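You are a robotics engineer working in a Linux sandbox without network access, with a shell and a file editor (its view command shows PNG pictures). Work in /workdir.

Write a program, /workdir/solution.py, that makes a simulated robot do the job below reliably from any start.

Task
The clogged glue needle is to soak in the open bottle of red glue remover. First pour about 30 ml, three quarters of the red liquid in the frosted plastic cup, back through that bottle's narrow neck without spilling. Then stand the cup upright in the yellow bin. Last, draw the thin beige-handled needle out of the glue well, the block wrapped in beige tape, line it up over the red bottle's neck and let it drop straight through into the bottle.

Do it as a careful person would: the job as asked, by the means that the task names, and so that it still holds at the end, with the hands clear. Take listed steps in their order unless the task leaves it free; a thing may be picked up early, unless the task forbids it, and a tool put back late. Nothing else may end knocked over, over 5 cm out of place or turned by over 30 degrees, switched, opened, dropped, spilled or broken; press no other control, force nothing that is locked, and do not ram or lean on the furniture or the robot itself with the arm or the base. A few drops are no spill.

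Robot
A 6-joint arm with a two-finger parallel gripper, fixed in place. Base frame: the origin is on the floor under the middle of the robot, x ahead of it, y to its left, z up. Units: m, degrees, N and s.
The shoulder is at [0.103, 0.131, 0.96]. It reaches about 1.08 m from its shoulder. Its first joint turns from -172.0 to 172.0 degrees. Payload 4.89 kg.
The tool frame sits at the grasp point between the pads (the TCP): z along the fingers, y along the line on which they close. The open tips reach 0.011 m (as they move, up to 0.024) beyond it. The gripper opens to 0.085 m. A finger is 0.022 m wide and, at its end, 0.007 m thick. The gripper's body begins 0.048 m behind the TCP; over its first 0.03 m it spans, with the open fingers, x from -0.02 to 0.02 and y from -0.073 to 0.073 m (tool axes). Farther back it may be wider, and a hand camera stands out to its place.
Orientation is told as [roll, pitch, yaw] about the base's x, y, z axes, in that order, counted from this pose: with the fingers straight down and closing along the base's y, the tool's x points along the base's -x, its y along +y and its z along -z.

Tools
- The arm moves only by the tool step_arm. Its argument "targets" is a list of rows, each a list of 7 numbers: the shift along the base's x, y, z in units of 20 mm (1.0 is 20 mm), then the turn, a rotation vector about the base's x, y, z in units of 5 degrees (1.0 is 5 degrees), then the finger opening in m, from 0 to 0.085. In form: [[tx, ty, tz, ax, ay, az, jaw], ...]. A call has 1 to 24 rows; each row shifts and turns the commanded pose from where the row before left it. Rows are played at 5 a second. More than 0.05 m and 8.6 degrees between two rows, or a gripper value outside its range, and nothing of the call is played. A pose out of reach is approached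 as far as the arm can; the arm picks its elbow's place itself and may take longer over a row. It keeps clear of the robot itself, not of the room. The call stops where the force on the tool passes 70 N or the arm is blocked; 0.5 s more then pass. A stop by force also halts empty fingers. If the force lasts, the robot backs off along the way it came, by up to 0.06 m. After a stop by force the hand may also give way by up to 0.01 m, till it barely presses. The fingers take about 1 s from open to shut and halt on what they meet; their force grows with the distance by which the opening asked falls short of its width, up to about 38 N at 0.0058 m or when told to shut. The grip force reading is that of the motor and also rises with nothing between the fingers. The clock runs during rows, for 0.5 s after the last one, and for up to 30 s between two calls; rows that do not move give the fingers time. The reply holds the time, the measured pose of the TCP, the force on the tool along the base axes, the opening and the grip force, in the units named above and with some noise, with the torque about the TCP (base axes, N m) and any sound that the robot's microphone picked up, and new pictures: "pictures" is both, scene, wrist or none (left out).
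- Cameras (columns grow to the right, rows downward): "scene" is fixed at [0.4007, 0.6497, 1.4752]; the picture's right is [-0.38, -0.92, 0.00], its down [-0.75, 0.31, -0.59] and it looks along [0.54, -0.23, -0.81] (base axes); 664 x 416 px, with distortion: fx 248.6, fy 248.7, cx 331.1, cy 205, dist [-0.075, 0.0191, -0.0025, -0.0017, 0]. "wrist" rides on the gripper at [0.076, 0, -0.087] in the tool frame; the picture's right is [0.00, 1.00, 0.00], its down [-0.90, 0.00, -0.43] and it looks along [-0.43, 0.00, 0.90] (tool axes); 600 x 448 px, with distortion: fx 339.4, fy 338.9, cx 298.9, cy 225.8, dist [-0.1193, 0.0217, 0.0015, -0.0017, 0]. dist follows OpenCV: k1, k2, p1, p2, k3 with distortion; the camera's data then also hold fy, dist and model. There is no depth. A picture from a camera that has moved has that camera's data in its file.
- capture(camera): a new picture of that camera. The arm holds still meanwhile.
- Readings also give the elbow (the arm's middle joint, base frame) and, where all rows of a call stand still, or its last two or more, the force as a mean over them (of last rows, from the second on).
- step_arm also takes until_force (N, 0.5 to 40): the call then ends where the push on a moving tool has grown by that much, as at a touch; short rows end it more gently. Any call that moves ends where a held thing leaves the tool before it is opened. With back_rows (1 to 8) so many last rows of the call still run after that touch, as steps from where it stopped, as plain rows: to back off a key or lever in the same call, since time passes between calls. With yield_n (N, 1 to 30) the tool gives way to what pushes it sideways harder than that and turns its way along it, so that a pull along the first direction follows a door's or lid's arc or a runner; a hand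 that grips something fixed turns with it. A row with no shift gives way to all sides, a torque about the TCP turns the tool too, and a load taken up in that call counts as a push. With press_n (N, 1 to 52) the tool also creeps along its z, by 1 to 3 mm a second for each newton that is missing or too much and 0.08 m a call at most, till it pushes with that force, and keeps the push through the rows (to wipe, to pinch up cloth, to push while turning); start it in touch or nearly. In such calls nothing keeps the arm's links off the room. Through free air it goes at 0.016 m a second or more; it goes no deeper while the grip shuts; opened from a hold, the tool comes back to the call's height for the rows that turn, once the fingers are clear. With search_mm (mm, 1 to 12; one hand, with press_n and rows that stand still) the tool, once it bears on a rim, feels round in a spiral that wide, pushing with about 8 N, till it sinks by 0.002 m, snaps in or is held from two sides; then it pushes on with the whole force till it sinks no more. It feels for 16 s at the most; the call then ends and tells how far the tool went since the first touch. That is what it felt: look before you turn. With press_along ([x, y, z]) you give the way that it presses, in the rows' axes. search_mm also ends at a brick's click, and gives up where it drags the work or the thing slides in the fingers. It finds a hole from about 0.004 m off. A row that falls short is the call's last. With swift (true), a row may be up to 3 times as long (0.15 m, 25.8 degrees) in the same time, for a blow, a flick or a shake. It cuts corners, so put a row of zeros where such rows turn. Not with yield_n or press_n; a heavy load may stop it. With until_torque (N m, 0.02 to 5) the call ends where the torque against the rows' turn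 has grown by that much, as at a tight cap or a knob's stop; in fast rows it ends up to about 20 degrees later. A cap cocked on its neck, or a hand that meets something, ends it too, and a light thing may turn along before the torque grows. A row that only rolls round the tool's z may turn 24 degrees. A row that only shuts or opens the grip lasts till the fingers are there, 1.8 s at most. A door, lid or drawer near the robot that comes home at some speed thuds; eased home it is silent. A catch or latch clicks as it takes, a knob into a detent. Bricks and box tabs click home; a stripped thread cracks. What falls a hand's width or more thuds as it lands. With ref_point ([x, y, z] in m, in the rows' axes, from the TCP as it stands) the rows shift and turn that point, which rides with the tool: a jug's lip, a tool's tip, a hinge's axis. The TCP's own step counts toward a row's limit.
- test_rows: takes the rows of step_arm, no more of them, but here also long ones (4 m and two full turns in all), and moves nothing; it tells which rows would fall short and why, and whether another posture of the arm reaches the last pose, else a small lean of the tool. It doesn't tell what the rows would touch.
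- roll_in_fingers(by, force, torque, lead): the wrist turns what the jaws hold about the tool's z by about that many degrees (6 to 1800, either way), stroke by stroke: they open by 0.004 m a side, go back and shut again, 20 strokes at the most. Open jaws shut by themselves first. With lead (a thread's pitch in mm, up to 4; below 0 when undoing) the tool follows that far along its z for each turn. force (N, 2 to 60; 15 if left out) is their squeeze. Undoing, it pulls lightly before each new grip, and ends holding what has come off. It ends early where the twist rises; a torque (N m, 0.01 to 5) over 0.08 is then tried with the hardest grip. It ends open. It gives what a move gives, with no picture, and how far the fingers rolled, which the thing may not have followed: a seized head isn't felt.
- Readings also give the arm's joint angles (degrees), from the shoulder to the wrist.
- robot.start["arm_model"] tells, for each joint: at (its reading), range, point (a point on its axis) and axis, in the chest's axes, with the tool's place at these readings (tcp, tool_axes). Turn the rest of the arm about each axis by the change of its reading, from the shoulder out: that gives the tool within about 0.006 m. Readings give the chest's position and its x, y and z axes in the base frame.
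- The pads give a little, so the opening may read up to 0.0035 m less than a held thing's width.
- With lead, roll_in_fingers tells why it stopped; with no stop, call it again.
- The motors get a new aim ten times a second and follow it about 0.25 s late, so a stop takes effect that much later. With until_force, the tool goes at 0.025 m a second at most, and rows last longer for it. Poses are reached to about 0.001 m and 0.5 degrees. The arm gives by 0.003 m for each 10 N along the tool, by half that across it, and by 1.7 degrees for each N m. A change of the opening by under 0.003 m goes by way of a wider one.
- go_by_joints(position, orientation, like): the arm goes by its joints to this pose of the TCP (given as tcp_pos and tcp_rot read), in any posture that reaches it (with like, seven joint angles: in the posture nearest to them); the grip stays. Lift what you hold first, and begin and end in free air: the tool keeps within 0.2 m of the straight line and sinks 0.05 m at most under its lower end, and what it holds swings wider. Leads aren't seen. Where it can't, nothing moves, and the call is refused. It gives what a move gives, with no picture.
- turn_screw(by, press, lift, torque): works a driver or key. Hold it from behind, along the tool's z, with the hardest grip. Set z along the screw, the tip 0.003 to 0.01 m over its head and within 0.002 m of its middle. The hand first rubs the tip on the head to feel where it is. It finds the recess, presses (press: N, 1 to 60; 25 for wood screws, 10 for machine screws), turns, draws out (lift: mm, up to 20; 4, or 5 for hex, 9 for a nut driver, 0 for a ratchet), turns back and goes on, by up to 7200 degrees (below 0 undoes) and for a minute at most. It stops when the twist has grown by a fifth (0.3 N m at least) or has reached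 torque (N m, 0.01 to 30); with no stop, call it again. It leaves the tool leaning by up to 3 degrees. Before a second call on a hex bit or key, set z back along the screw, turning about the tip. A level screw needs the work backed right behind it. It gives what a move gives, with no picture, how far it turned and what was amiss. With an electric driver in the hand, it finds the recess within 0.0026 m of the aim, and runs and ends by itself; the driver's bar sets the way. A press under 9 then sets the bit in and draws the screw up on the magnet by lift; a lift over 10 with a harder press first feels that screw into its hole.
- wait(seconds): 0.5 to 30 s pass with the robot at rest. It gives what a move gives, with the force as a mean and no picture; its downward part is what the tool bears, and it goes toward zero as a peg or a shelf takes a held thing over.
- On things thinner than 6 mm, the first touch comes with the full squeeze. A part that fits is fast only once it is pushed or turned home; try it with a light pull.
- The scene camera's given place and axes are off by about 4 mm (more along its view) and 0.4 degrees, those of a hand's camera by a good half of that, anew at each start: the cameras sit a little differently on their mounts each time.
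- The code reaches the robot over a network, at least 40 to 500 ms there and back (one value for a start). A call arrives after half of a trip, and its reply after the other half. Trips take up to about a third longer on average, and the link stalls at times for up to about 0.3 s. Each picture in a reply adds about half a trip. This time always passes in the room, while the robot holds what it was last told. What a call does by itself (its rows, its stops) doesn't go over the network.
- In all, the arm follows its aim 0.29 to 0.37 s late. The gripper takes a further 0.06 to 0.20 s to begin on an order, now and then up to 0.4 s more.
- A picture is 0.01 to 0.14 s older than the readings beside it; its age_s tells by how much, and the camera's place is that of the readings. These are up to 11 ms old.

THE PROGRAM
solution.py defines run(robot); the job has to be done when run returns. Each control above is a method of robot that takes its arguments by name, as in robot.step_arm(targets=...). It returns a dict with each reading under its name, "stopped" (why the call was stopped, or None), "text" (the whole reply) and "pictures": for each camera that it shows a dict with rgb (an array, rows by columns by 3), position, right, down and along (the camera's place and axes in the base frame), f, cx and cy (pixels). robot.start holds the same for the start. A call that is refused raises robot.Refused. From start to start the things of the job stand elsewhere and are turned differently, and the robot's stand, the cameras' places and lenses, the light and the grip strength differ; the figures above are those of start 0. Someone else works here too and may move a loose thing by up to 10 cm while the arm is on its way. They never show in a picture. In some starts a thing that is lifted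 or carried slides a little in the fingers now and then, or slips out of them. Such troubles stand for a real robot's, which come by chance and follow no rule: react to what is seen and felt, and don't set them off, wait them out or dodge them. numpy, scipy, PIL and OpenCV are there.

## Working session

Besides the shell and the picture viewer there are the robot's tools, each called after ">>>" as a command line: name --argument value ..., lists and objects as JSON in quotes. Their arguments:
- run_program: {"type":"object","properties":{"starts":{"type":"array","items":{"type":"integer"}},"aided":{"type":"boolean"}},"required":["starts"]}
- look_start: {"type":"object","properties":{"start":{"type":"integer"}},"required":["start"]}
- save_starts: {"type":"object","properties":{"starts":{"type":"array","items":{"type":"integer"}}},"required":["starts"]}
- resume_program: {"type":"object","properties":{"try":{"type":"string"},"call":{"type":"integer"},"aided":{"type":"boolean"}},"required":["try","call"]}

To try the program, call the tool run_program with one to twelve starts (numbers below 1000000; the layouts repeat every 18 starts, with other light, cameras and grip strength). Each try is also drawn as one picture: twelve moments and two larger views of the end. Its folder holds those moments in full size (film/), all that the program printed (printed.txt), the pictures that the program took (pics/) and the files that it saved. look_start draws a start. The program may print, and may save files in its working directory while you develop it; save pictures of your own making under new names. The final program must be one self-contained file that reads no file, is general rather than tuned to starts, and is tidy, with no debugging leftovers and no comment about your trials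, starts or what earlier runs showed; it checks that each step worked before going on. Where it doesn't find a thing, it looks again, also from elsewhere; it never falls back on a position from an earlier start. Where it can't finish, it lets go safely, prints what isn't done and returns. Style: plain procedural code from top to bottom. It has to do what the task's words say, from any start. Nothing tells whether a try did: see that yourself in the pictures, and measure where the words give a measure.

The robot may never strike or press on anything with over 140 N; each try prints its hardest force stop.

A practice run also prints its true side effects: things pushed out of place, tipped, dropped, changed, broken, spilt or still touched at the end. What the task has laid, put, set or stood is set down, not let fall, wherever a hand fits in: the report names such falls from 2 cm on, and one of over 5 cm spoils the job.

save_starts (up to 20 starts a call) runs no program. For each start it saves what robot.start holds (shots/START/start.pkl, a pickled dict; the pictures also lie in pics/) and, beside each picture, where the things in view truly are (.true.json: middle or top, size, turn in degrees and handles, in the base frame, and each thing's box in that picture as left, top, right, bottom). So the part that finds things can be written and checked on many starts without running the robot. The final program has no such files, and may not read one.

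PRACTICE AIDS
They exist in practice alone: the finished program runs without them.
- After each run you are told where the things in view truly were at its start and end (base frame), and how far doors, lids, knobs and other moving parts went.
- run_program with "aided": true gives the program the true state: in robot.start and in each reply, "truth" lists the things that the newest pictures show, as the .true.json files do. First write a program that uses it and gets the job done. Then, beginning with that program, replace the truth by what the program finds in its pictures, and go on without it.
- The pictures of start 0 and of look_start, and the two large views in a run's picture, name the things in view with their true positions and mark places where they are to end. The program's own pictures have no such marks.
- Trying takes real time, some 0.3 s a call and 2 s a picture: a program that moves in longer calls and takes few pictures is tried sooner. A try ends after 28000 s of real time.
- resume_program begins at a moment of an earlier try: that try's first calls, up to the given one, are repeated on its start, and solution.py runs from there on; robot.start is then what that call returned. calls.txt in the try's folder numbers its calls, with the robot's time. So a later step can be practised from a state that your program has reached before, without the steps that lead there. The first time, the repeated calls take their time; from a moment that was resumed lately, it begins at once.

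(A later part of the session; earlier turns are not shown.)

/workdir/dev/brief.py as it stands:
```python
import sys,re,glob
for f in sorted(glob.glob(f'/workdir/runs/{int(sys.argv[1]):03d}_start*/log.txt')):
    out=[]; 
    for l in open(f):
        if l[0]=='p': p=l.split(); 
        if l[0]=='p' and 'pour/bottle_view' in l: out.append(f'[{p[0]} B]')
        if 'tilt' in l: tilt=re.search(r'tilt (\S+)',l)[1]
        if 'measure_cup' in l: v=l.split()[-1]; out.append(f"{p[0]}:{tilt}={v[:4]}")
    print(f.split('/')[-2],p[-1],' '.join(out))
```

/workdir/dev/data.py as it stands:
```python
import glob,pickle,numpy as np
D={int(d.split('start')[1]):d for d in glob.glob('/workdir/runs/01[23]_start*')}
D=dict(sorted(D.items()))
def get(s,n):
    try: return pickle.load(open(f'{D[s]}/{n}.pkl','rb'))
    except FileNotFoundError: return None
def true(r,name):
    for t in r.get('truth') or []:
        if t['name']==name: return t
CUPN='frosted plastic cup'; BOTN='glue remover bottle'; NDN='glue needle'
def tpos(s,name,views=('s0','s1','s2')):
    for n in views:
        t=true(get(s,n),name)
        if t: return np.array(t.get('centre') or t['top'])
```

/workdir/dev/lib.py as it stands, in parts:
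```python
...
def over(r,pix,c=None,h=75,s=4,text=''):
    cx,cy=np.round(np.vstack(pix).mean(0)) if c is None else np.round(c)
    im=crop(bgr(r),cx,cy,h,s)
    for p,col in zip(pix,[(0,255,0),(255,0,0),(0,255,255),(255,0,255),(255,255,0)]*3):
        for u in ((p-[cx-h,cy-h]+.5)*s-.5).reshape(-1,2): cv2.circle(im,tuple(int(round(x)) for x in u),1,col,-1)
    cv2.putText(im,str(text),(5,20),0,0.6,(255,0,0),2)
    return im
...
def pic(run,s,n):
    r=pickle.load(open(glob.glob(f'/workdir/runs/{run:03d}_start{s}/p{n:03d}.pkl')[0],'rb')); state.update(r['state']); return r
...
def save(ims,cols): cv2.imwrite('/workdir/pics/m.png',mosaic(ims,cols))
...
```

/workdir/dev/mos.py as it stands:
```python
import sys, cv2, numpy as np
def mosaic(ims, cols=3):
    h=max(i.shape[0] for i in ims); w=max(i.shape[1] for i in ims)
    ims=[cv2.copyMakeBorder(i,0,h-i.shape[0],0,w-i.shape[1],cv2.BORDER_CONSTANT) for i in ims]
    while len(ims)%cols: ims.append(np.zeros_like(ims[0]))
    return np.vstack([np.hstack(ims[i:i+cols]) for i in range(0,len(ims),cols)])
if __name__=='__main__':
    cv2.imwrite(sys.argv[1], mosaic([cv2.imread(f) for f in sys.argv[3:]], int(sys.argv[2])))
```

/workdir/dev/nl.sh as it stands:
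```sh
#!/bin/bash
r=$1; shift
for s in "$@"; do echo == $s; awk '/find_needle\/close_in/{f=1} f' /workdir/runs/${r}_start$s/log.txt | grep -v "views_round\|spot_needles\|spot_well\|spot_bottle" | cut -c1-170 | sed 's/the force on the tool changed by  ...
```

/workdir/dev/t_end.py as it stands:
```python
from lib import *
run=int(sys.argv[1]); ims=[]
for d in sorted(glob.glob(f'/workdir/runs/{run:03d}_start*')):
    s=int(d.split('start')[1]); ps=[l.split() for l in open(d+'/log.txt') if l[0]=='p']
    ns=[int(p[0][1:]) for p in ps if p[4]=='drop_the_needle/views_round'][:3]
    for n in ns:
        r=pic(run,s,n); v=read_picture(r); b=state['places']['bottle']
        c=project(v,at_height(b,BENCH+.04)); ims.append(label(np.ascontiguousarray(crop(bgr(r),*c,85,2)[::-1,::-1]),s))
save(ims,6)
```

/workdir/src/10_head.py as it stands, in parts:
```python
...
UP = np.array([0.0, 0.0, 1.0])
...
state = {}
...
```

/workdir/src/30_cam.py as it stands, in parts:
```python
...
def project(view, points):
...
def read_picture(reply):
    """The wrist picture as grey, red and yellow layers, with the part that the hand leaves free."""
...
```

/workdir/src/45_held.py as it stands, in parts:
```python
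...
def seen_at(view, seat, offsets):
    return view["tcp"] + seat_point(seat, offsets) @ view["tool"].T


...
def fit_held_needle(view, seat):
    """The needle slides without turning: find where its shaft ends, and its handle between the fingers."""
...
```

>>> run_program --starts '[12,13,14,15,16,17,18,19,20,21,22,23]'

```text
start 12: the program ran to its end; ended at 218 s after 75 calls; force stops 0; side effects: none; picture: runs/023_start12/film.png
truly, at the start (base frame, m): frosted plastic cup middle [0.286, 0.633, 0.793], turned -28.0 degrees; glue remover bottle middle [0.377, 0.573, 0.816], turned 50.0 degrees; glue needle middle [0.512, 0.52, 0.788], turned -44.0 degrees; tank hull middle [0.366, 0.462, 0.762], turned -58.0 degrees; tweezer arm middle [0.446, 0.364, 0.757], turned to -0.0 degrees (shut 0.0, open 6.0); steel tweezers middle [0.453, 0.367, 0.757], turned 123.0 degrees
truly, at the end (base frame, m): frosted plastic cup middle [0.769, 0.143, 0.797], turned -157.0 degrees; glue remover bottle middle [0.377, 0.573, 0.816], turned 50.0 degrees; tank hull middle [0.366, 0.462, 0.762], turned -58.0 degrees; armour plate middle [0.394, 0.547, 0.751], turned 5.0 degrees; black dipping cap middle [0.46, 0.493, 0.754], turned -45.0 degrees; taped glue well middle [0.514, 0.514, 0.769], turned -45.0 degrees; lid middle [0.619, 0.617, 0.868], turned 115.0 degrees; tweezer arm middle [0.446, 0.364, 0.757], turned to -0.0 degrees (shut 0.0, open 6.0); hook dish middle [0.512, 0.424, 0.757], turned -45.0 degrees; steel tweezers middle [0.453, 0.367, 0.757], turned 123.0 degrees; tank hull middle [0.244, 0.734, 0.759], turned 35.0 degrees; spare wheel middle [0.587, 0.542, 0.751], turned -45.0 degrees; glue bottle middle [0.619, 0.617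, 0.811], turned 115.0 degrees; hatch cover middle [0.588, 0.486, 0.751], turned 15.0 degrees; hatch cover middle [0.6, 0.507, 0.752], turned -45.0 degrees; hatch cover middle [0.605, 0.52, 0.752], turned -5.0 degrees
truly, parts that move: tweezer arm turns from 0 (shut) to 6 (open) degrees: -0 at the start, -0 to -0 on the way, -0 at the end; counting scale tare button slides from 0 (shut) to 2 (open) mm: -0 at the start, -0 to -0 on the way, -0 at the end
About 11 ml are left in the cup; 10 should be.
Done.

start 13: the program ran to its end; ended at 219 s after 76 calls; force stops 0; side effects: none; picture: runs/023_start13/film.png
truly, at the start (base frame, m): frosted plastic cup middle [0.44, 0.765, 0.793], turned -175.0 degrees; glue remover bottle middle [0.391, 0.853, 0.816], turned 129.0 degrees
truly, at the end (base frame, m): frosted plastic cup middle [0.853, 0.27, 0.797], turned -76.0 degrees; glue remover bottle middle [0.391, 0.853, 0.816], turned 129.0 degrees; tank hull middle [0.279, 0.769, 0.759], turned 35.0 degrees; lid middle [0.601, 0.884, 0.758], turned -45.0 degrees; glue bottle middle [0.654, 0.652, 0.811], turned 115.0 degrees; taped glue well middle [0.549, 0.55, 0.769], turned -45.0 degrees; tank hull middle [0.401, 0.498, 0.762], turned -58.0 degrees; black dipping cap middle [0.495, 0.529, 0.754], turned -45.0 degrees
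truly, parts that move: tweezer arm turns from 0 (shut) to 6 (open) degrees: -0 at the start, -0 to -0 on the way, -0 at the end; dial turns from 0 (shut) to 355 (open) degrees: 0 at the start, 0 to 0 on the way, 0 at the end
About 8 ml are left in the cup; 10 should be.
Done.

start 14: the program ran to its end; ended at 246 s after 76 calls; force stops 0; side effects: none; picture: runs/023_start14/film.png
truly, at the start (base frame, m): frosted plastic cup middle [0.337, 0.663, 0.793], turned 91.0 degrees; glue remover bottle middle [0.407, 0.849, 0.816], turned -49.0 degrees; reject bin top [0.836, 0.232, 0.754], turned -133.0 degrees; glue needle middle [0.512, 0.52, 0.788], turned -44.0 degrees; tweezer arm middle [0.446, 0.364, 0.757], turned to -0.0 degrees (shut 0.0, open 6.0); steel tweezers middle [0.453, 0.367, 0.757], turned 123.0 degrees; tank hull middle [0.366, 0.462, 0.762], turned -58.0 degrees; hook dish middle [0.512, 0.424, 0.757], turned -45.0 degrees; black dipping cap middle [0.46, 0.493, 0.754], turned -45.0 degrees; hatch dish middle [0.641, 0.329, 0.757], turned -45.0 degrees; taped glue well middle [0.514, 0.514, 0.769], turned -45.0 degrees; plate dish middle [0.611, 0.422, 0.757], turned -45.0 degrees
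truly, at the end (base frame, m): frosted plastic cup middle [0.835, 0.231, 0.797], turned -108.0 degrees; glue remover bottle middle [0.407, 0.849, 0.816], turned -49.0 degrees; reject bin top [0.836, 0.232, 0.754], turned -133.0 degrees; tank hull middle [0.244, 0.734, 0.759], turned 35.0 degrees; lid middle [0.566, 0.849, 0.758], turned -45.0 degrees; glue bottle middle [0.619, 0.617, 0.811], turned 115.0 degrees; taped glue well middle [0.515, 0.514, 0.769], turned -44.0 degrees; black dipping cap middle [0.46, 0.493, 0.754], turned -45.0 degrees; tank hull middle [0.366, 0.462, 0.762], turned -58.0 degrees
truly, parts that move: tweezer arm turns from 0 (shut) to 6 (open) degrees: -0 at the start, -0 to -0 on the way, -0 at the end; dial turns from 0 (shut) to 355 (open) degrees: 0 at the start, 0 to 0 on the way, 0 at the end; counting scale tare button slides from 0 (shut) to 2 (open) mm: -0 at the start, -0 to -0 on the way, -0 at the end
About 7 ml are left in the cup; 10 should be.
Done.

start 15: the program ran to its end; ended at 201 s after 74 calls; force stops 0; side effects: none; picture: runs/023_start15/film.png
truly, at the start (base frame, m): frosted plastic cup middle [0.412, 0.703, 0.793], turned -29.0 degrees; glue remover bottle middle [0.297, 0.605, 0.816], turned 151.0 degrees; reject bin top [0.835, 0.234, 0.754], turned 34.0 degrees; glue needle middle [0.477, 0.485, 0.788], turned -44.0 degrees; tweezer arm middle [0.411, 0.329, 0.757], turned to -0.0 degrees (shut 0.0, open 6.0); tank hull middle [0.331, 0.427, 0.762], turned -58.0 degrees; steel tweezers middle [0.417, 0.332, 0.757], turned 123.0 degrees; hook dish middle [0.477, 0.388, 0.757], turned -45.0 degrees; black dipping cap middle [0.425, 0.458, 0.754], turned -45.0 degrees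; armour plate middle [0.359, 0.512, 0.751], turned 5.0 degrees; taped glue well middle [0.479, 0.479, 0.769], turned -45.0 degrees
truly, at the end (base frame, m): frosted plastic cup middle [0.821, 0.225, 0.797], turned -31.0 degrees; glue remover bottle middle [0.297, 0.605, 0.816], turned 151.0 degrees; reject bin top [0.835, 0.234, 0.754], turned 34.0 degrees; armour plate middle [0.359, 0.512, 0.751], turned 5.0 degrees; tank hull middle [0.331, 0.427, 0.762], turned -58.0 degrees; tank hull middle [0.209, 0.699, 0.759], turned 35.0 degrees; black dipping cap middle [0.425, 0.458, 0.754], turned -45.0 degrees; taped glue well middle [0.478, 0.479, 0.769], turned -45.0 degrees; lid middle [0.584, 0.581, 0.868], turned 115.0 degrees; tow hook middle [0.45, 0.39, 0.754], turned -159.0 degrees; tow hook middle [0.457, 0.393, 0.754], turned -156.0 degrees; tow hook middle [0.459, 0.388, 0.754], turned 11.0 degrees; tow hook middle [0.46, 0.382, 0.754], turned -125.0 degrees; tow hook middle [0.465, 0.387, 0.754], turned -164.0 degrees; tow hook middle [0.456, 0.379, 0.752], turned -178.0 degrees; tow hook middle [0.455, 0.375, 0.754], turned 18.0 degrees
truly, parts that move: tweezer arm turns from 0 (shut) to 6 (open) degrees: -0 at the start, -0 to -0 on the way, -0 at the end
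About 12 ml are left in the cup; 10 should be.
Done.

start 16: the program ran to its end; ended at 228 s after 81 calls; force stops 0; side effects: none; picture: runs/023_start16/film.png
truly, at the start (base frame, m): frosted plastic cup middle [0.471, 0.678, 0.793], turned 176.0 degrees; glue remover bottle middle [0.572, 0.823, 0.816], turned -78.0 degrees; reject bin top [0.93, 0.301, 0.754], turned -124.0 degrees; glue needle middle [0.547, 0.556, 0.788], turned -44.0 degrees
truly, at the end (base frame, m): frosted plastic cup middle [0.929, 0.301, 0.797], turned -4.0 degrees; glue remover bottle middle [0.572, 0.823, 0.816], turned -78.0 degrees; reject bin top [0.93, 0.301, 0.754], turned -124.0 degrees; lid middle [0.654, 0.652, 0.868], turned 115.0 degrees; glue bottle middle [0.654, 0.652, 0.811], turned 115.0 degrees; lid middle [0.601, 0.884, 0.758], turned -45.0 degrees; taped glue well middle [0.549, 0.548, 0.769], turned -46.0 degrees; spare wheel middle [0.656, 0.578, 0.753], turned -45.0 degrees; domed cream lid middle [0.725, 0.596, 0.779], turned -45.0 degrees; black dipping cap middle [0.495, 0.529, 0.754], turned -45.0 degrees; hand cream pot middle [0.725, 0.596, 0.759], turned -45.0 degrees; armour plate middle [0.675, 0.562, 0.752], turned -5.0 degrees; wheel dish middle [0.662, 0.55, 0.757], turned -45.0 degrees; hair tie middle [0.725, 0.594, 0.752]; bag of spare wheels middle [0.77, 0.655, 0.754]; rolled tape stub middle [0.693, 0.558, 0.754], turned -42.0 degrees
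truly, parts that move: tweezer arm turns from 0 (shut) to 6 (open) degrees: -0 at the start, -0 to -0 on the way, -0 at the end
About 6 ml are left in the cup; 10 should be.
Done.

start 17: the program ran to its end; ended at 237 s after 80 calls; force stops 0; side effects: none; picture: runs/023_start17/film.png
truly, at the start (base frame, m): frosted plastic cup middle [0.523, 0.69, 0.793], turned 37.0 degrees; glue remover bottle middle [0.507, 0.892, 0.816], turned -150.0 degrees; glue needle middle [0.547, 0.556, 0.788], turned -44.0 degrees
truly, at the end (base frame, m): frosted plastic cup middle [0.92, 0.278, 0.797], turned 75.0 degrees; glue remover bottle middle [0.507, 0.892, 0.816], turned -150.0 degrees; lid middle [0.601, 0.884, 0.758], turned -45.0 degrees; lid middle [0.654, 0.652, 0.868], turned 115.0 degrees; glue bottle middle [0.654, 0.652, 0.811], turned 115.0 degrees; taped glue well middle [0.55, 0.55, 0.769], turned -45.0 degrees; black dipping cap middle [0.495, 0.529, 0.754], turned -45.0 degrees; domed cream lid middle [0.725, 0.596, 0.779], turned -45.0 degrees; tank hull middle [0.401, 0.498, 0.762], turned -58.0 degrees; wheel dish middle [0.662, 0.55, 0.757], turned -45.0 degrees; hand cream pot middle [0.725, 0.596, 0.759], turned -45.0 degrees; hair tie middle [0.725, 0.594, 0.752]; bag of spare wheels middle [0.77, 0.655, 0.754]; hook dish middle [0.547, 0.459, 0.757], turned -45.0 degrees
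truly, parts that move: tweezer arm turns from 0 (shut) to 6 (open) degrees: -0 at the start, -0 to -0 on the way, -0 at the end; counting scale tare button slides from 0 (shut) to 2 (open) mm: -0 at the start, -0 to -0 on the way, -0 at the end
About 11 ml are left in the cup; 10 should be.
Done.

start 18: the program ran to its end; ended at 230 s after 76 calls; force stops 0; side effects: none; picture: runs/023_start18/film.png
truly, at the start (base frame, m): frosted plastic cup middle [0.497, 0.6, 0.793], turned -27.0 degrees; glue remover bottle middle [0.569, 0.781, 0.816], turned -6.0 degrees; glue needle middle [0.583, 0.52, 0.788], turned -44.0 degrees; steel tweezers middle [0.523, 0.367, 0.757], turned 123.0 degrees; tweezer arm middle [0.517, 0.364, 0.757], turned to -0.0 degrees (shut 0.0, open 6.0); hook dish middle [0.583, 0.424, 0.757], turned -45.0 degrees; hatch dish middle [0.711, 0.329, 0.757], turned -45.0 degrees
truly, at the end (base frame, m): frosted plastic cup middle [0.829, 0.196, 0.797], turned -105.0 degrees; glue remover bottle middle [0.568, 0.781, 0.816], turned -6.0 degrees; glue needle middle [0.573, 0.786, 0.872], turned -35.0 degrees; lid middle [0.69, 0.617, 0.868], turned 115.0 degrees; lid middle [0.636, 0.849, 0.758], turned -45.0 degrees; glue bottle middle [0.69, 0.617, 0.811], turned 115.0 degrees; taped glue well middle [0.584, 0.514, 0.769], turned -45.0 degrees; tank hull middle [0.315, 0.734, 0.759], turned 35.0 degrees; spare wheel middle [0.658, 0.542, 0.751], turned -45.0 degrees; black dipping cap middle [0.531, 0.493, 0.754], turned -45.0 degrees; spare wheel middle [0.692, 0.543, 0.753], turned -45.0 degrees; hatch cover middle [0.675, 0.52, 0.752], turned -5.0 degrees; hatch cover middle [0.688, 0.52, 0.755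], turned 25.0 degrees; domed cream lid middle [0.76, 0.56, 0.779], turned -45.0 degrees; spare wheel middle [0.689, 0.52, 0.753], turned -45.0 degrees; wheel dish middle [0.697, 0.515, 0.757], turned -45.0 degrees
truly, parts that move: tweezer arm turns from 0 (shut) to 6 (open) degrees: -0 at the start, -0 to -0 on the way, -0 at the end; counting scale tare button slides from 0 (shut) to 2 (open) mm: -0 at the start, -0 to -0 on the way, -0 at the end
About 12 ml are left in the cup; 10 should be.
Done.

start 19: the program ran to its end; ended at 211 s after 78 calls; force stops 0; side effects: none; picture: runs/023_start19/film.png
truly, at the start (base frame, m): frosted plastic cup middle [0.543, 0.652, 0.793], turned 138.0 degrees; glue remover bottle middle [0.742, 0.697, 0.816], turned -67.0 degrees; glue needle middle [0.583, 0.52, 0.788], turned -44.0 degrees; tank hull middle [0.437, 0.462, 0.762], turned -58.0 degrees; tweezer arm middle [0.517, 0.364, 0.757], turned to -0.0 degrees (shut 0.0, open 6.0); steel tweezers middle [0.523, 0.367, 0.757], turned 123.0 degrees; black dipping cap middle [0.531, 0.493, 0.754], turned -45.0 degrees; hook dish middle [0.583, 0.424, 0.757], turned -45.0 degrees; taped glue well middle [0.585, 0.514, 0.769], turned -45.0 degrees; lid middle [0.69, 0.617, 0.868], turned 115.0 degrees
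truly, at the end (base frame, m): frosted plastic cup middle [0.855, 0.179, 0.797], turned -5.0 degrees; glue remover bottle middle [0.742, 0.697, 0.816], turned -67.0 degrees; lid middle [0.69, 0.617, 0.868], turned 115.0 degrees; glue bottle middle [0.69, 0.617, 0.811], turned 115.0 degrees; domed cream lid middle [0.76, 0.56, 0.779], turned -45.0 degrees; hand cream pot middle [0.76, 0.56, 0.759], turned -45.0 degrees; bag of spare wheels middle [0.806, 0.619, 0.754]; spare wheel middle [0.692, 0.543, 0.753], turned -45.0 degrees; hair tie middle [0.761, 0.558, 0.752]; armour plate middle [0.711, 0.526, 0.752], turned -5.0 degrees; rolled tape stub middle [0.728, 0.523, 0.754], turned -42.0 degrees; wheel dish middle [0.697, 0.515, 0.757], turned -45.0 degrees; hatch cover middle [0.716, 0.516, 0.752], turned -45.0 degrees; armour plate middle [0.724, 0.515, 0.752], turned -25.0 degrees; stowage box middle [0.725, 0.505, 0.753], turned 80.0 degrees; hatch cover middle [0.726, 0.497, 0.752], turned -45.0 degrees
truly, parts that move: tweezer arm turns from 0 (shut) to 6 (open) degrees: -0 at the start, -0 to -0 on the way, -0 at the end
About 11 ml are left in the cup; 10 should be.
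Done.

start 20: the program ran to its end; ended at 243 s after 79 calls; force stops 0; side effects: none; picture: runs/023_start20/film.png
truly, at the start (base frame, m): frosted plastic cup middle [0.42, 0.758, 0.793], turned -1.0 degrees; glue remover bottle middle [0.327, 0.582, 0.816], turned -80.0 degrees; glue needle middle [0.512, 0.52, 0.788], turned -44.0 degrees
truly, at the end (base frame, m): frosted plastic cup middle [0.775, 0.159, 0.797], turned 178.0 degrees; glue remover bottle middle [0.327, 0.582, 0.816], turned -80.0 degrees; tank hull middle [0.366, 0.463, 0.762], turned -58.0 degrees; armour plate middle [0.394, 0.547, 0.751], turned 5.0 degrees; black dipping cap middle [0.46, 0.493, 0.754], turned -45.0 degrees; taped glue well middle [0.514, 0.514, 0.769], turned -45.0 degrees; tank hull middle [0.244, 0.734, 0.759], turned 35.0 degrees; tweezer arm middle [0.446, 0.364, 0.757], turned to -0.0 degrees (shut 0.0, open 6.0); steel tweezers middle [0.452, 0.368, 0.757], turned 123.0 degrees; hook dish middle [0.512, 0.424, 0.757], turned -45.0 degrees; lid middle [0.619, 0.617, 0.868], turned 115.0 degrees; spare wheel middle [0.587, 0.542, 0.751], turned -45.0 degrees; glue bottle middle [0.619, 0.617, 0.811], turned 115.0 degrees; hatch cover middle [0.588, 0.487, 0.751], turned 15.0 degrees; hatch cover middle [0.6, 0.507, 0.752], turned -45.0 degrees; hatch cover middle [0.604, 0.52, 0.752], turned -5.0 degrees
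truly, parts that move: tweezer arm turns from 0 (shut) to 6 (open) degrees: -0 at the start, -0 to -0 on the way, -0 at the end; counting scale tare button slides from 0 (shut) to 2 (open) mm: -0 at the start, -0 to -0 on the way, -0 at the end
About 1 ml are left in the cup; 10 should be.
Done.

start 21: the program ran to its end; ended at 220 s after 77 calls; force stops 0; side effects: none; picture: runs/023_start21/film.png
truly, at the start (base frame, m): frosted plastic cup middle [0.366, 0.604, 0.793], turned 112.0 degrees; glue remover bottle middle [0.344, 0.834, 0.816], turned -163.0 degrees; glue needle middle [0.512, 0.52, 0.788], turned -44.0 degrees; steel tweezers middle [0.453, 0.367, 0.757], turned 123.0 degrees; tweezer arm middle [0.446, 0.364, 0.757], turned to -0.0 degrees (shut 0.0, open 6.0); hook dish middle [0.512, 0.424, 0.757], turned -45.0 degrees; lid middle [0.619, 0.617, 0.868], turned 115.0 degrees; plate dish middle [0.611, 0.422, 0.757], turned -45.0 degrees; hatch dish middle [0.641, 0.329, 0.757], turned -45.0 degrees; black dipping cap middle [0.46, 0.493, 0.754], turned -45.0 degrees; taped glue well middle [0.514, 0.514, 0.769], turned -45.0 degrees; tank hull middle [0.366, 0.462, 0.762], turned -58.0 degrees; wheel dish middle [0.627, 0.515, 0.757], turned -45.0 degrees; spare wheel middle [0.587, 0.542, 0.751], turned -45.0 degrees
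truly, at the end (base frame, m): frosted plastic cup middle [0.906, 0.219, 0.797], turned -166.0 degrees; glue remover bottle middle [0.344, 0.834, 0.816], turned -163.0 degrees; tank hull middle [0.244, 0.734, 0.759], turned 35.0 degrees; lid middle [0.566, 0.849, 0.758], turned -45.0 degrees; taped glue well middle [0.514, 0.514, 0.769], turned -45.0 degrees; tank hull middle [0.366, 0.462, 0.762], turned -58.0 degrees; black dipping cap middle [0.46, 0.493, 0.754], turned -45.0 degrees
truly, parts that move: tweezer arm turns from 0 (shut) to 6 (open) degrees: -0 at the start, -0 to -0 on the way, -0 at the end; dial turns from 0 (shut) to 355 (open) degrees: 0 at the start, 0 to 0 on the way, 0 at the end; counting scale tare button slides from 0 (shut) to 2 (open) mm: -0 at the start, -0 to -0 on the way, -0 at the end
About 8 ml are left in the cup; 10 should be.
Done.

start 22: the program ran to its end; ended at 227 s after 76 calls; force stops 0; side effects: none; picture: runs/023_start22/film.png
truly, at the start (base frame, m): frosted plastic cup middle [0.394, 0.763, 0.793], turned 0.0 degrees; glue remover bottle middle [0.57, 0.74, 0.816], turned -131.0 degrees; glue needle middle [0.512, 0.52, 0.788], turned -44.0 degrees
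truly, at the end (base frame, m): glue remover bottle middle [0.57, 0.74, 0.816], turned -131.0 degrees; lid middle [0.619, 0.617, 0.868], turned 115.0 degrees; glue bottle middle [0.619, 0.617, 0.811], turned 115.0 degrees; lid middle [0.566, 0.849, 0.758], turned -45.0 degrees; spare wheel middle [0.587, 0.542, 0.751], turned -45.0 degrees; taped glue well middle [0.513, 0.514, 0.769], turned -45.0 degrees; domed cream lid middle [0.689, 0.56, 0.779], turned -45.0 degrees; spare wheel middle [0.621, 0.543, 0.753], turned -45.0 degrees; hatch cover middle [0.605, 0.52, 0.752], turned -5.0 degrees; hand cream pot middle [0.689, 0.56, 0.759], turned -45.0 degrees; hatch cover middle [0.618, 0.52, 0.755], turned 25.0 degrees; spare wheel middle [0.619, 0.52, 0.753], turned -45.0 degrees; armour plate middle [0.64, 0.526, 0.752], turned -5.0 degrees; wheel dish middle [0.627, 0.515, 0.757], turned -45.0 degrees; hair tie middle [0.69, 0.558, 0.752]; hatch cover middle [0.628, 0.511, 0.752], turned 45.0 degrees
truly, parts that move: tweezer arm turns from 0 (shut) to 6 (open) degrees: -0 at the start, -0 to -0 on the way, -0 at the end; counting scale tare button slides from 0 (shut) to 2 (open) mm: -0 at the start, -0 to -0 on the way, -0 at the end
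About 9 ml are left in the cup; 10 should be.
Done.

start 23: the program ran to its end; ended at 217 s after 77 calls; force stops 0; side effects: none; picture: runs/023_start23/film.png
truly, at the start (base frame, m): frosted plastic cup middle [0.292, 0.813, 0.793], turned 26.0 degrees; glue remover bottle middle [0.249, 0.602, 0.816], turned 139.0 degrees; glue needle middle [0.441, 0.52, 0.788], turned -44.0 degrees
truly, at the end (base frame, m): frosted plastic cup middle [0.721, 0.224, 0.797], turned -176.0 degrees; glue remover bottle middle [0.249, 0.602, 0.816], turned 139.0 degrees; tank hull middle [0.295, 0.463, 0.762], turned -58.0 degrees; armour plate middle [0.323, 0.547, 0.751], turned 5.0 degrees; black dipping cap middle [0.389, 0.493, 0.754], turned -45.0 degrees; tank hull middle [0.173, 0.734, 0.759], turned 35.0 degrees; taped glue well middle [0.443, 0.514, 0.769], turned -45.0 degrees; tweezer arm middle [0.375, 0.364, 0.757], turned to -0.0 degrees (shut 0.0, open 6.0); lid middle [0.548, 0.617, 0.868], turned 115.0 degrees; hook dish middle [0.441, 0.424, 0.757], turned -45.0 degrees; steel tweezers middle [0.382, 0.368, 0.757], turned 123.0 degrees; spare wheel middle [0.516, 0.542, 0.751], turned -45.0 degrees; glue bottle middle [0.548, 0.617, 0.811], turned 115.0 degrees; hatch cover middle [0.517, 0.487, 0.751], turned 15.0 degrees; hatch cover middle [0.529, 0.507, 0.752], turned -45.0 degrees; hatch cover middle [0.534, 0.52, 0.752], turned -5.0 degrees
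truly, parts that move: tweezer arm turns from 0 (shut) to 6 (open) degrees: -0 at the start, -0 to -0 on the way, -0 at the end; dial turns from 0 (shut) to 355 (open) degrees: 0 at the start, 0 to 0 on the way, 0 at the end; counting scale tare button slides from 0 (shut) to 2 (open) mm: -0 at the start, -0 to -0 on the way, -0 at the end
About 9 ml are left in the cup; 10 should be.
Done.
```

```bash
cd /workdir/dev && python3 t_end.py 23 && python3 brief.py 23; ./nl.sh 023 18; grep -A2 -E "hold_lip" ../runs/023_start20/log.txt | grep -v '^--' | paste - - - | cut -c1-230 | sed 's/  */ /g'
```

```text
023_start12 w0.085 p9:57.4=35.4 p9:57.4=36.3 p25:57.8=12.7 p25:57.8=10.7 p25:57.8=10.3
023_start13 w0.0851 p9:57.6=35.7 p9:57.6=35.2 p25:58.2=8.50 p25:58.2=7.64 p25:58.2=7.51
023_start14 w0.0852 p9:57.9=37.1 p9:57.9=37.4 p25:58.9=7.68 p25:58.9=6.91 p25:58.9=6.98
023_start15 w0.0853 p9:57.6=35.6 p9:57.6=36.0 p25:58.3=12.1 p25:58.3=11.3 p25:58.3=13.4
023_start16 w0.0849 p10:57.9=36.3 p10:57.9=35.9 p26:58.9=6.49 p26:58.9=6.14 p26:58.9=4.90
023_start17 w0.0849 p9:58.1=35.7 p9:58.1=36.5 p25:59.1=11.3 p25:59.1=10.3 p25:59.1=12.1
023_start18 w0.0852 p9:58.0=37.5 p9:58.0=37.5 p25:58.0=12.1 p25:58.0=11.0 p25:58.0=12.3
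023_start19 w0.0849 p9:57.5=36.2 p9:57.5=36.2 p25:58.4=11.0 p25:58.4=10.7 p25:58.4=12.7
023_start20 w0.0852 p9:57.4=39.0 p9:57.4=37.8 p26:58.5=1.10 p26:58.5=None p26:58.5=None
023_start21 w0.0853 p9:58.2=36.2 p9:58.2=35.3 p25:58.8=8.81 p25:58.8=8.19 p25:58.8=8.12
023_start22 w0.0851 p9:58.3=36.7 p9:58.3=36.8 p25:58.2=10.1 p25:58.2=9.01 p25:58.2=8.00
023_start23 w0.0851 p9:58.0=35.7 p9:58.0=36.5 p25:59.1=11.0 p25:59.1=9.43 p25:59.1=9.46
== 18
 likeliest_needle [ 0.585 0.5237 0.809 -0.1075 -0.1771 -0.9783]
p35 call 58 t176.4 pick_up_needle h240 p108.0 w0.0193
p36 call 63 t195.2 close_in/look_at_bottle h232 p115.0 w0.0039
 fit_held_needle 0.14 [ 0.0517 0. 0.0653 120.0044]
p37 call 65 t199.3 line_up_needle/aim_needle h230 p120.0 w0.0039
 neck 0.74 [0.5684 0.7799 0.8824]
 fit_held_needle 0.46 [ 0.0478 0. 0.0676 120.0044]
p38 call 66 t201.1 line_up_needle/aim_needle h230 p120.0 w0.0039
 neck 0.75 [0.5687 0.7804 0.8821]
 fit_held_needle 0.56 [ 0.0475 0. 0.0689 120.0044]
p39 call 68 t207.5 set_jaw h230 p120.0 w0.02
 fit_held_needle 0.03 [ 0.0684 0. 0.0822 120.0044]
 likeliest_needle None
p8 call 17 t55.0 pour/hold_lip h240 p134.6 w0.068	 fit_held_cup 0.49 [ 0.0105 -0.0003 -0.0275 76.9148] tilt 57.5 lip [-0.6 0.8 19.7]	 neck 0.60 [0.3274 0.5821 0.8829]
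p9 call 18 t56.9 pour/hold_lip h240 p134.7 w0.068	 fit_held_cup 0.50 [ 0.0105 -0.0003 -0.0276 76.9657] tilt 57.4 lip [-0.4 0.8 11.7]	 neck 0.55 [0.3276 0.5826 0.8826]
p10 call 19 t60.5 tip_cup/hold_lip h240 p141.7 w0.068	 fit_held_cup 0.50 [ 0.0109 -0. -0.0282 77.6193] tilt 64.0 lip [ 0.2 -0.2 5.5]	 neck 0.50 [0.3279 0.5831 0.8824]
p11 call 20 t63.8 tip_cup/hold_lip h240 p145.1 w0.068	 fit_held_cup 0.55 [ 0.0108 -0. -0.0284 77.6963] tilt 66.9 lip [0.9 0.5 5. ]	 neck 0.50 [0.3282 0.5834 0.8821]
p12 call 21 t67.3 tip_cup/hold_lip h240 p146.4 w0.068	 fit_held_cup 0.56 [ 0.0108 -0. -0.0285 77.8071] tilt 68.2 lip [-0.3 0.7 4.1]	 neck 0.47 [0.3285 0.5841 0.8822]
p13 call 22 t70.7 tip_cup/hold_lip h240 p147.7 w0.068	 fit_held_cup 0.55 [ 0.0107 -0.0001 -0.0285 77.7824] tilt 69.6 lip [-0. 0.9 3.6]	 neck 0.47 [0.3288 0.5844 0.8819]
p14 call 23 t73.8 tip_cup/hold_lip h240 p148.9 w0.068	 fit_held_cup 0.55 [ 0.0107 -0. -0.0284 77.6944] tilt 71.0 lip [-0.4 0.6 3.5]	 neck 0.44 [0.3285 0.5841 0.8821]
p15 call 24 t76.9 tip_cup/hold_lip h240 p150.0 w0.068	 fit_held_cup 0.58 [ 0.0107 -0. -0.0284 77.7115] tilt 72.4 lip [-0.8 0.3 3.1]	 neck 0.46 [0.3287 0.5845 0.882 ]
p16 call 25 t80.0 tip_cup/hold_lip h240 p151.1 w0.068	 fit_held_cup 0.57 [ 0.0107 -0.0001 -0.0283 77.6932] tilt 73.1 lip [-0.9 0.5 3.5]	 neck 0.44 [0.3291 0.5855 0.8816]
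p17 call 26 t83.2 tip_cup/hold_lip h240 p152.2 w0.068	 fit_held_cup 0.57 [ 0.0106 -0. -0.0284 77.7839] tilt 74.4 lip [-0.8 0.5 3.2]	 neck 0.43 [0.329 0.5856 0.8817]
p18 call 27 t86.3 tip_cup/hold_lip h240 p153.4 w0.068	 fit_held_cup 0.57 [ 0.0107 -0. -0.0284 77.7106] tilt 75.2 lip [-0.9 0.7 3.6]	 neck 0.44 [0.3297 0.5866 0.8815]
p19 call 28 t89.4 tip_cup/hold_lip h240 p154.5 w0.068	 fit_held_cup 0.57 [ 0.0107 -0.0001 -0.0283 77.6453] tilt 76.7 lip [-0.9 0.7 3.7]	 neck 0.44 [0.3296 0.5863 0.8818]
p20 call 29 t92.4 tip_cup/hold_lip h240 p155.5 w0.068	 fit_held_cup 0.59 [ 0.0107 -0. -0.0284 77.7071] tilt 77.3 lip [-0.9 0.5 3.7]	 neck 0.44 [0.3296 0.5865 0.8817]
p21 call 30 t95.5 tip_cup/hold_lip h240 p156.6 w0.068	 fit_held_cup 0.59 [ 0.0107 -0. -0.0283 77.6658] tilt 78.7 lip [0.1 0.4 3.6]	 neck 0.44 [0.3298 0.5872 0.8818]
p22 call 31 t98.6 tip_cup/hold_lip h240 p157.7 w0.068	 fit_held_cup 0.59 [ 0.0107 -0. -0.0283 77.7245] tilt 80.1 lip [-0.3 0.5 3.2]	 neck 0.43 [0.3291 0.5852 0.8822]
p23 call 32 t100.8 tip_cup/hold_lip h240 p157.7 w0.068	 fit_held_cup 0.60 [ 0.0107 -0. -0.0283 77.6568] tilt 80.1 lip [-1. 0.4 3.1]	 neck 0.41 [0.3292 0.5856 0.8821]
p24 call 33 t104.1 tip_cup/hold_lip h240 p146.7 w0.068	 fit_held_cup 0.54 [ 0.0107 -0. -0.0284 77.7272] tilt 69.0 lip [-0.7 0.8 6.2]	 neck 0.51 [0.3283 0.5836 0.8823]
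p25 call 34 t106.4 tip_cup/hold_lip h240 p140.7 w0.068	 fit_held_cup 0.46 [ 0.0109 -0. -0.0284 77.691 ] tilt 63.0 lip [-0.3 0.6 9.7]	 neck 0.60 [0.3278 0.5827 0.8825]
p26 call 35 t108.8 tip_cup/hold_lip h240 p135.7 w0.068	 fit_held_cup 0.46 [ 0.0103 -0.0004 -0.0275 77.0788] tilt 58.5 lip [-2. 0.6 13.9]	 neck 0.63 [0.3277 0.5825 0.8826]
```

View /workdir/pics/m.png

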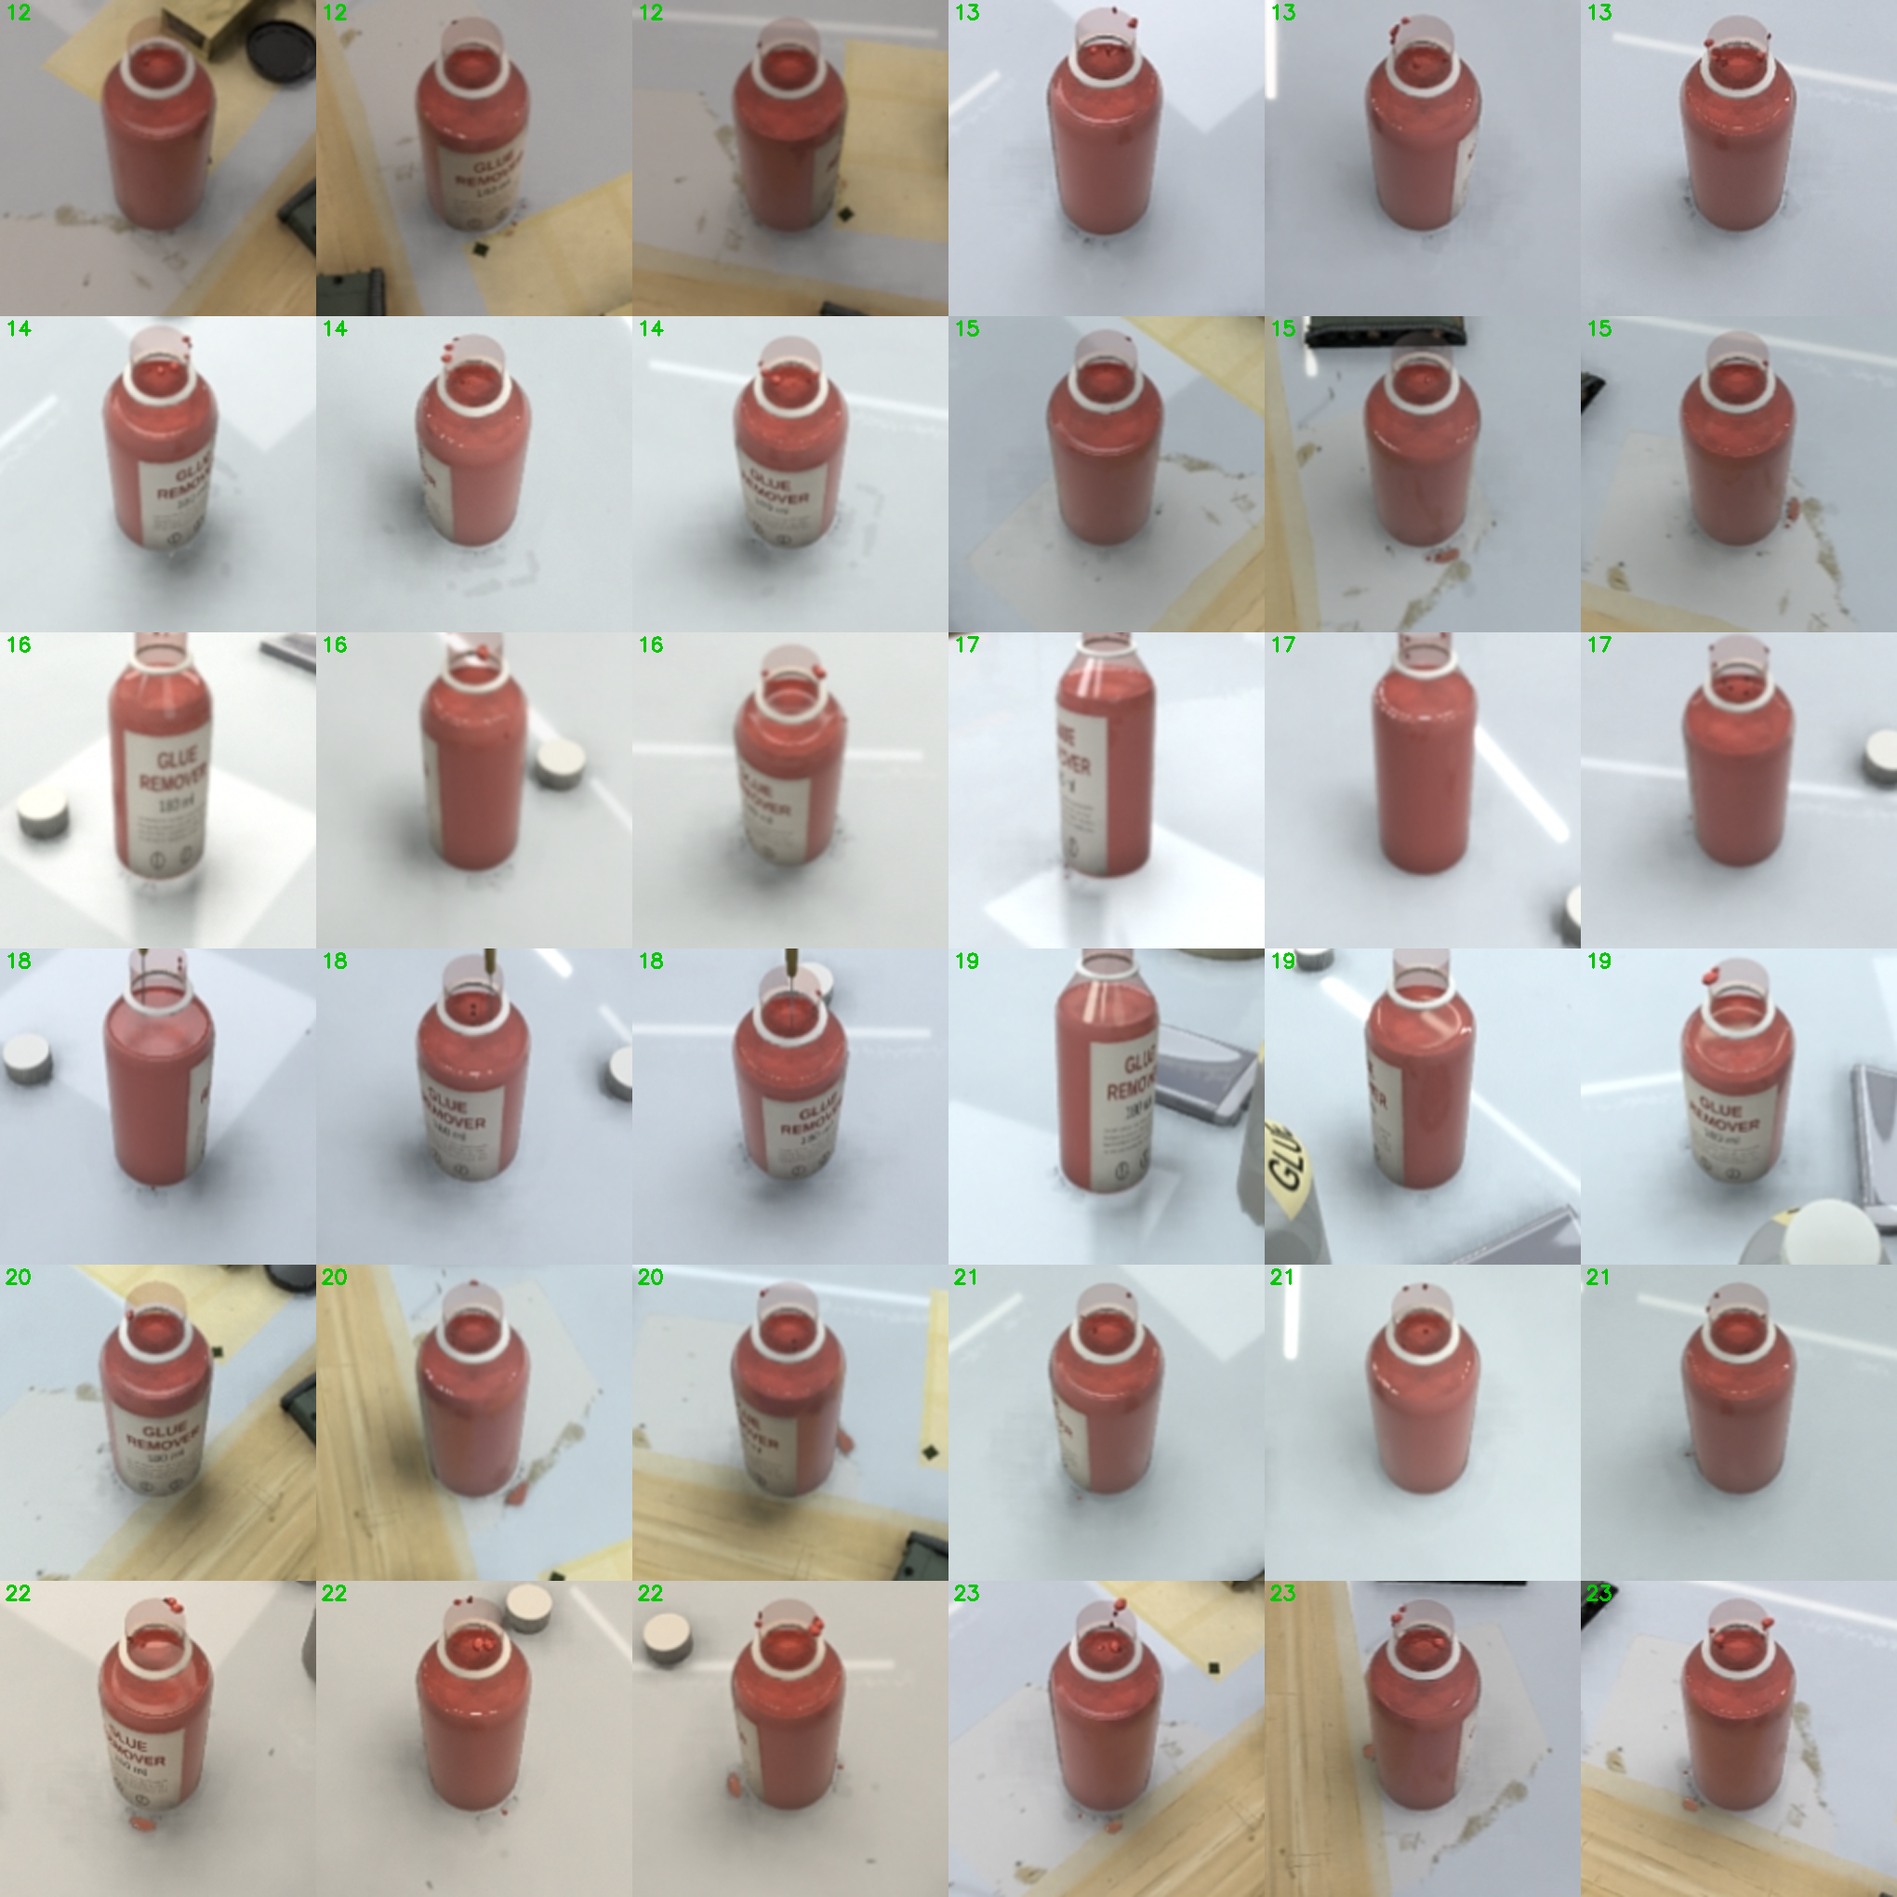

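```bash
cd /workdir/dev && cat > z.py <<'E'
from lib import *
ims=[]
for n in (35,36,37,38,39):
    r=pic(23,18,n); v=read_picture(r)
    if n>35:
        state['held']='needle'
        q,s=fit_held_needle(v,state['seat'])
        P=project(v,seen_at(v,s,np.outer([0,0.043,0.068],UP)))
        print(n,q,s,P)
        ims.append(over(r,[P+[8,0]],c=(300,290),h=130,s=2.5,text=n))
    else: ims.append(over(r,[np.zeros((1,2))],c=(300,290),h=130,s=2.5,text=n))
r=pic(23,18,41); v=read_picture(r); ims.append(over(r,[np.zeros((1,2))],c=project(v,state['places']['bottle']),h=65,s=5))
for n in (23,24,26):
    r=pic(23,20,n); ims.append(over(r,[np.zeros((1,2))],c=(300,240),h=216,s=650/432,text=n))
save(ims,3)
E
python3 z.py; ./nl.sh 023 12 13 14 15 16 17 19 20 21 22 23 | grep -E "==|likeliest_needle \[|fit_held" | sed 's/fit_held_needle//; s/likeliest_needle//' | tr '\n' ' ' | sed 's/==/\n==/g'
```

```text
36 0.14287877 [  0.0517   0.       0.0653 120.0044] [[297.9876 127.5   ]
 [297.8614 204.604 ]
 [297.7265 266.1839]]
37 0.4613968 [  0.0478   0.       0.0676 120.0044] [[298.0554 135.3803]
 [297.9401 212.0009]
 [297.8154 272.4699]]
38 0.5605307 [  0.0475   0.       0.0689 120.0044] [[298.0466 135.7231]
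 [297.9192 211.5392]
 [297.7863 271.1856]]
39 0.029872695 [  0.0684   0.       0.0822 120.0044] [[298.0191  85.9228]
 [297.9303 148.4905]
 [297.8351 198.4135]]

== 12   [ 0.5151 0.5252 0.8072 -0.127 -0.2137 -0.9686]   0.80 [ 0.0321 0. 0.0524 119.9984]   0.80 [ 0.0321 0. 0.0524 119.9984]   0.80 [ 0.0321 0. 0.0524 119.9984]   0.01 [ 0.044 0. 0.071 119.9984] 
== 13   [ 0.5496 0.5608 0.8065 -0.0826 -0.1794 -0.9803]   0.81 [ 0.0346 0. 0.0476 119.9993]   0.81 [ 0.0346 0. 0.0476 119.9993]   0.81 [ 0.0346 0. 0.0476 119.9993]   0.04 [ 0.0375 0. 0.0367 119.9993] 
== 14   [ 0.5154 0.5237 0.8094 -0.1087 -0.1933 -0.9751]   0.78 [ 0.0328 0. 0.0526 120.0036]   0.81 [ 0.0328 0. 0.0526 120.0036]   0.81 [ 0.0328 0. 0.0526 120.0036]   0.22 [ 0.0313 0. 0.061 120.0036] 
== 15   [ 0.4789 0.4894 0.808 -0.1302 -0.1727 -0.9763]   0.79 [ 0.0335 0. 0.0499 119.9946]   0.81 [ 0.0335 0. 0.0499 119.9946]   0.81 [ 0.0335 0. 0.0499 119.9946]   0.04 [ 0.0335 0. 0.0459 119.9946] 
== 16   [ 0.5499 0.5598 0.8059 -0.1124 -0.2301 -0.9667]   0.80 [ 0.0316 0. 0.0515 120.0043]   0.80 [ 0.0316 0. 0.0515 120.0043]   0.80 [ 0.0316 0. 0.0515 120.0043]   0.02 [ 0.0451 0. 0.0519 120.0043] 
== 17   [ 0.551 0.561 0.8077 -0.1046 -0.2474 -0.9632]   0.79 [ 0.0317 0. 0.0527 119.9982]   0.80 [ 0.0317 0. 0.0527 119.9982]   0.79 [ 0.0317 0. 0.0527 119.9982]   0.12 [ 0.0427 0. 0.0527 119.9982] 
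== 19   [ 0.5846 0.5255 0.8068 -0.1101 -0.2384 -0.9649]   0.77 [ 0.0313 0. 0.0529 119.9978]   0.78 [ 0.0313 0. 0.0529 119.9978]   0.78 [ 0.0313 0. 0.0529 119.9978]   0.00 [ 0.0224 0. 0.0476 119.9978] 
== 20   [ 0.5147 0.5253 0.8058 -0.1222 -0.2256 -0.9665]   0.79 [ 0.0311 0. 0.0518 119.9989]   0.80 [ 0.0318 0. 0.0508 119.9989]   0.80 [ 0.0318 0. 0.0508 119.9989]   0.02 [ 0.0434 0. 0.0551 119.9989] 
== 21   [ 0.5156 0.526 0.807 -0.1228 -0.1748 -0.9769]   0.79 [ 0.0349 0. 0.0503 120.002 ]   0.81 [ 0.0349 0. 0.0503 120.002 ]   0.81 [ 0.0349 0. 0.0503 120.002 ]   0.00 [ 0.0362 0. 0.0506 120.002 ] 
== 22   [ 0.5144 0.5243 0.8074 -0.0842 -0.187 -0.9787]   0.80 [ 0.0336 0. 0.051 119.999 ]   0.80 [ 0.0336 0. 0.051 119.999 ]   0.80 [ 0.0336 0. 0.051 119.999 ]   0.05 [ 0.0334 0. 0.0535 119.999 ] 
== 23   [ 0.4437 0.5249 0.8077 -0.1091 -0.2256 -0.9681]   0.85 [ 0.0315 0. 0.0534 119.9965]   0.82 [ 0.0322 0. 0.0524 119.9965]   0.82 [ 0.0322 0. 0.0524 119.9965]   0.00 [ 0.0311 0. 0.0536 119.9965] 
```

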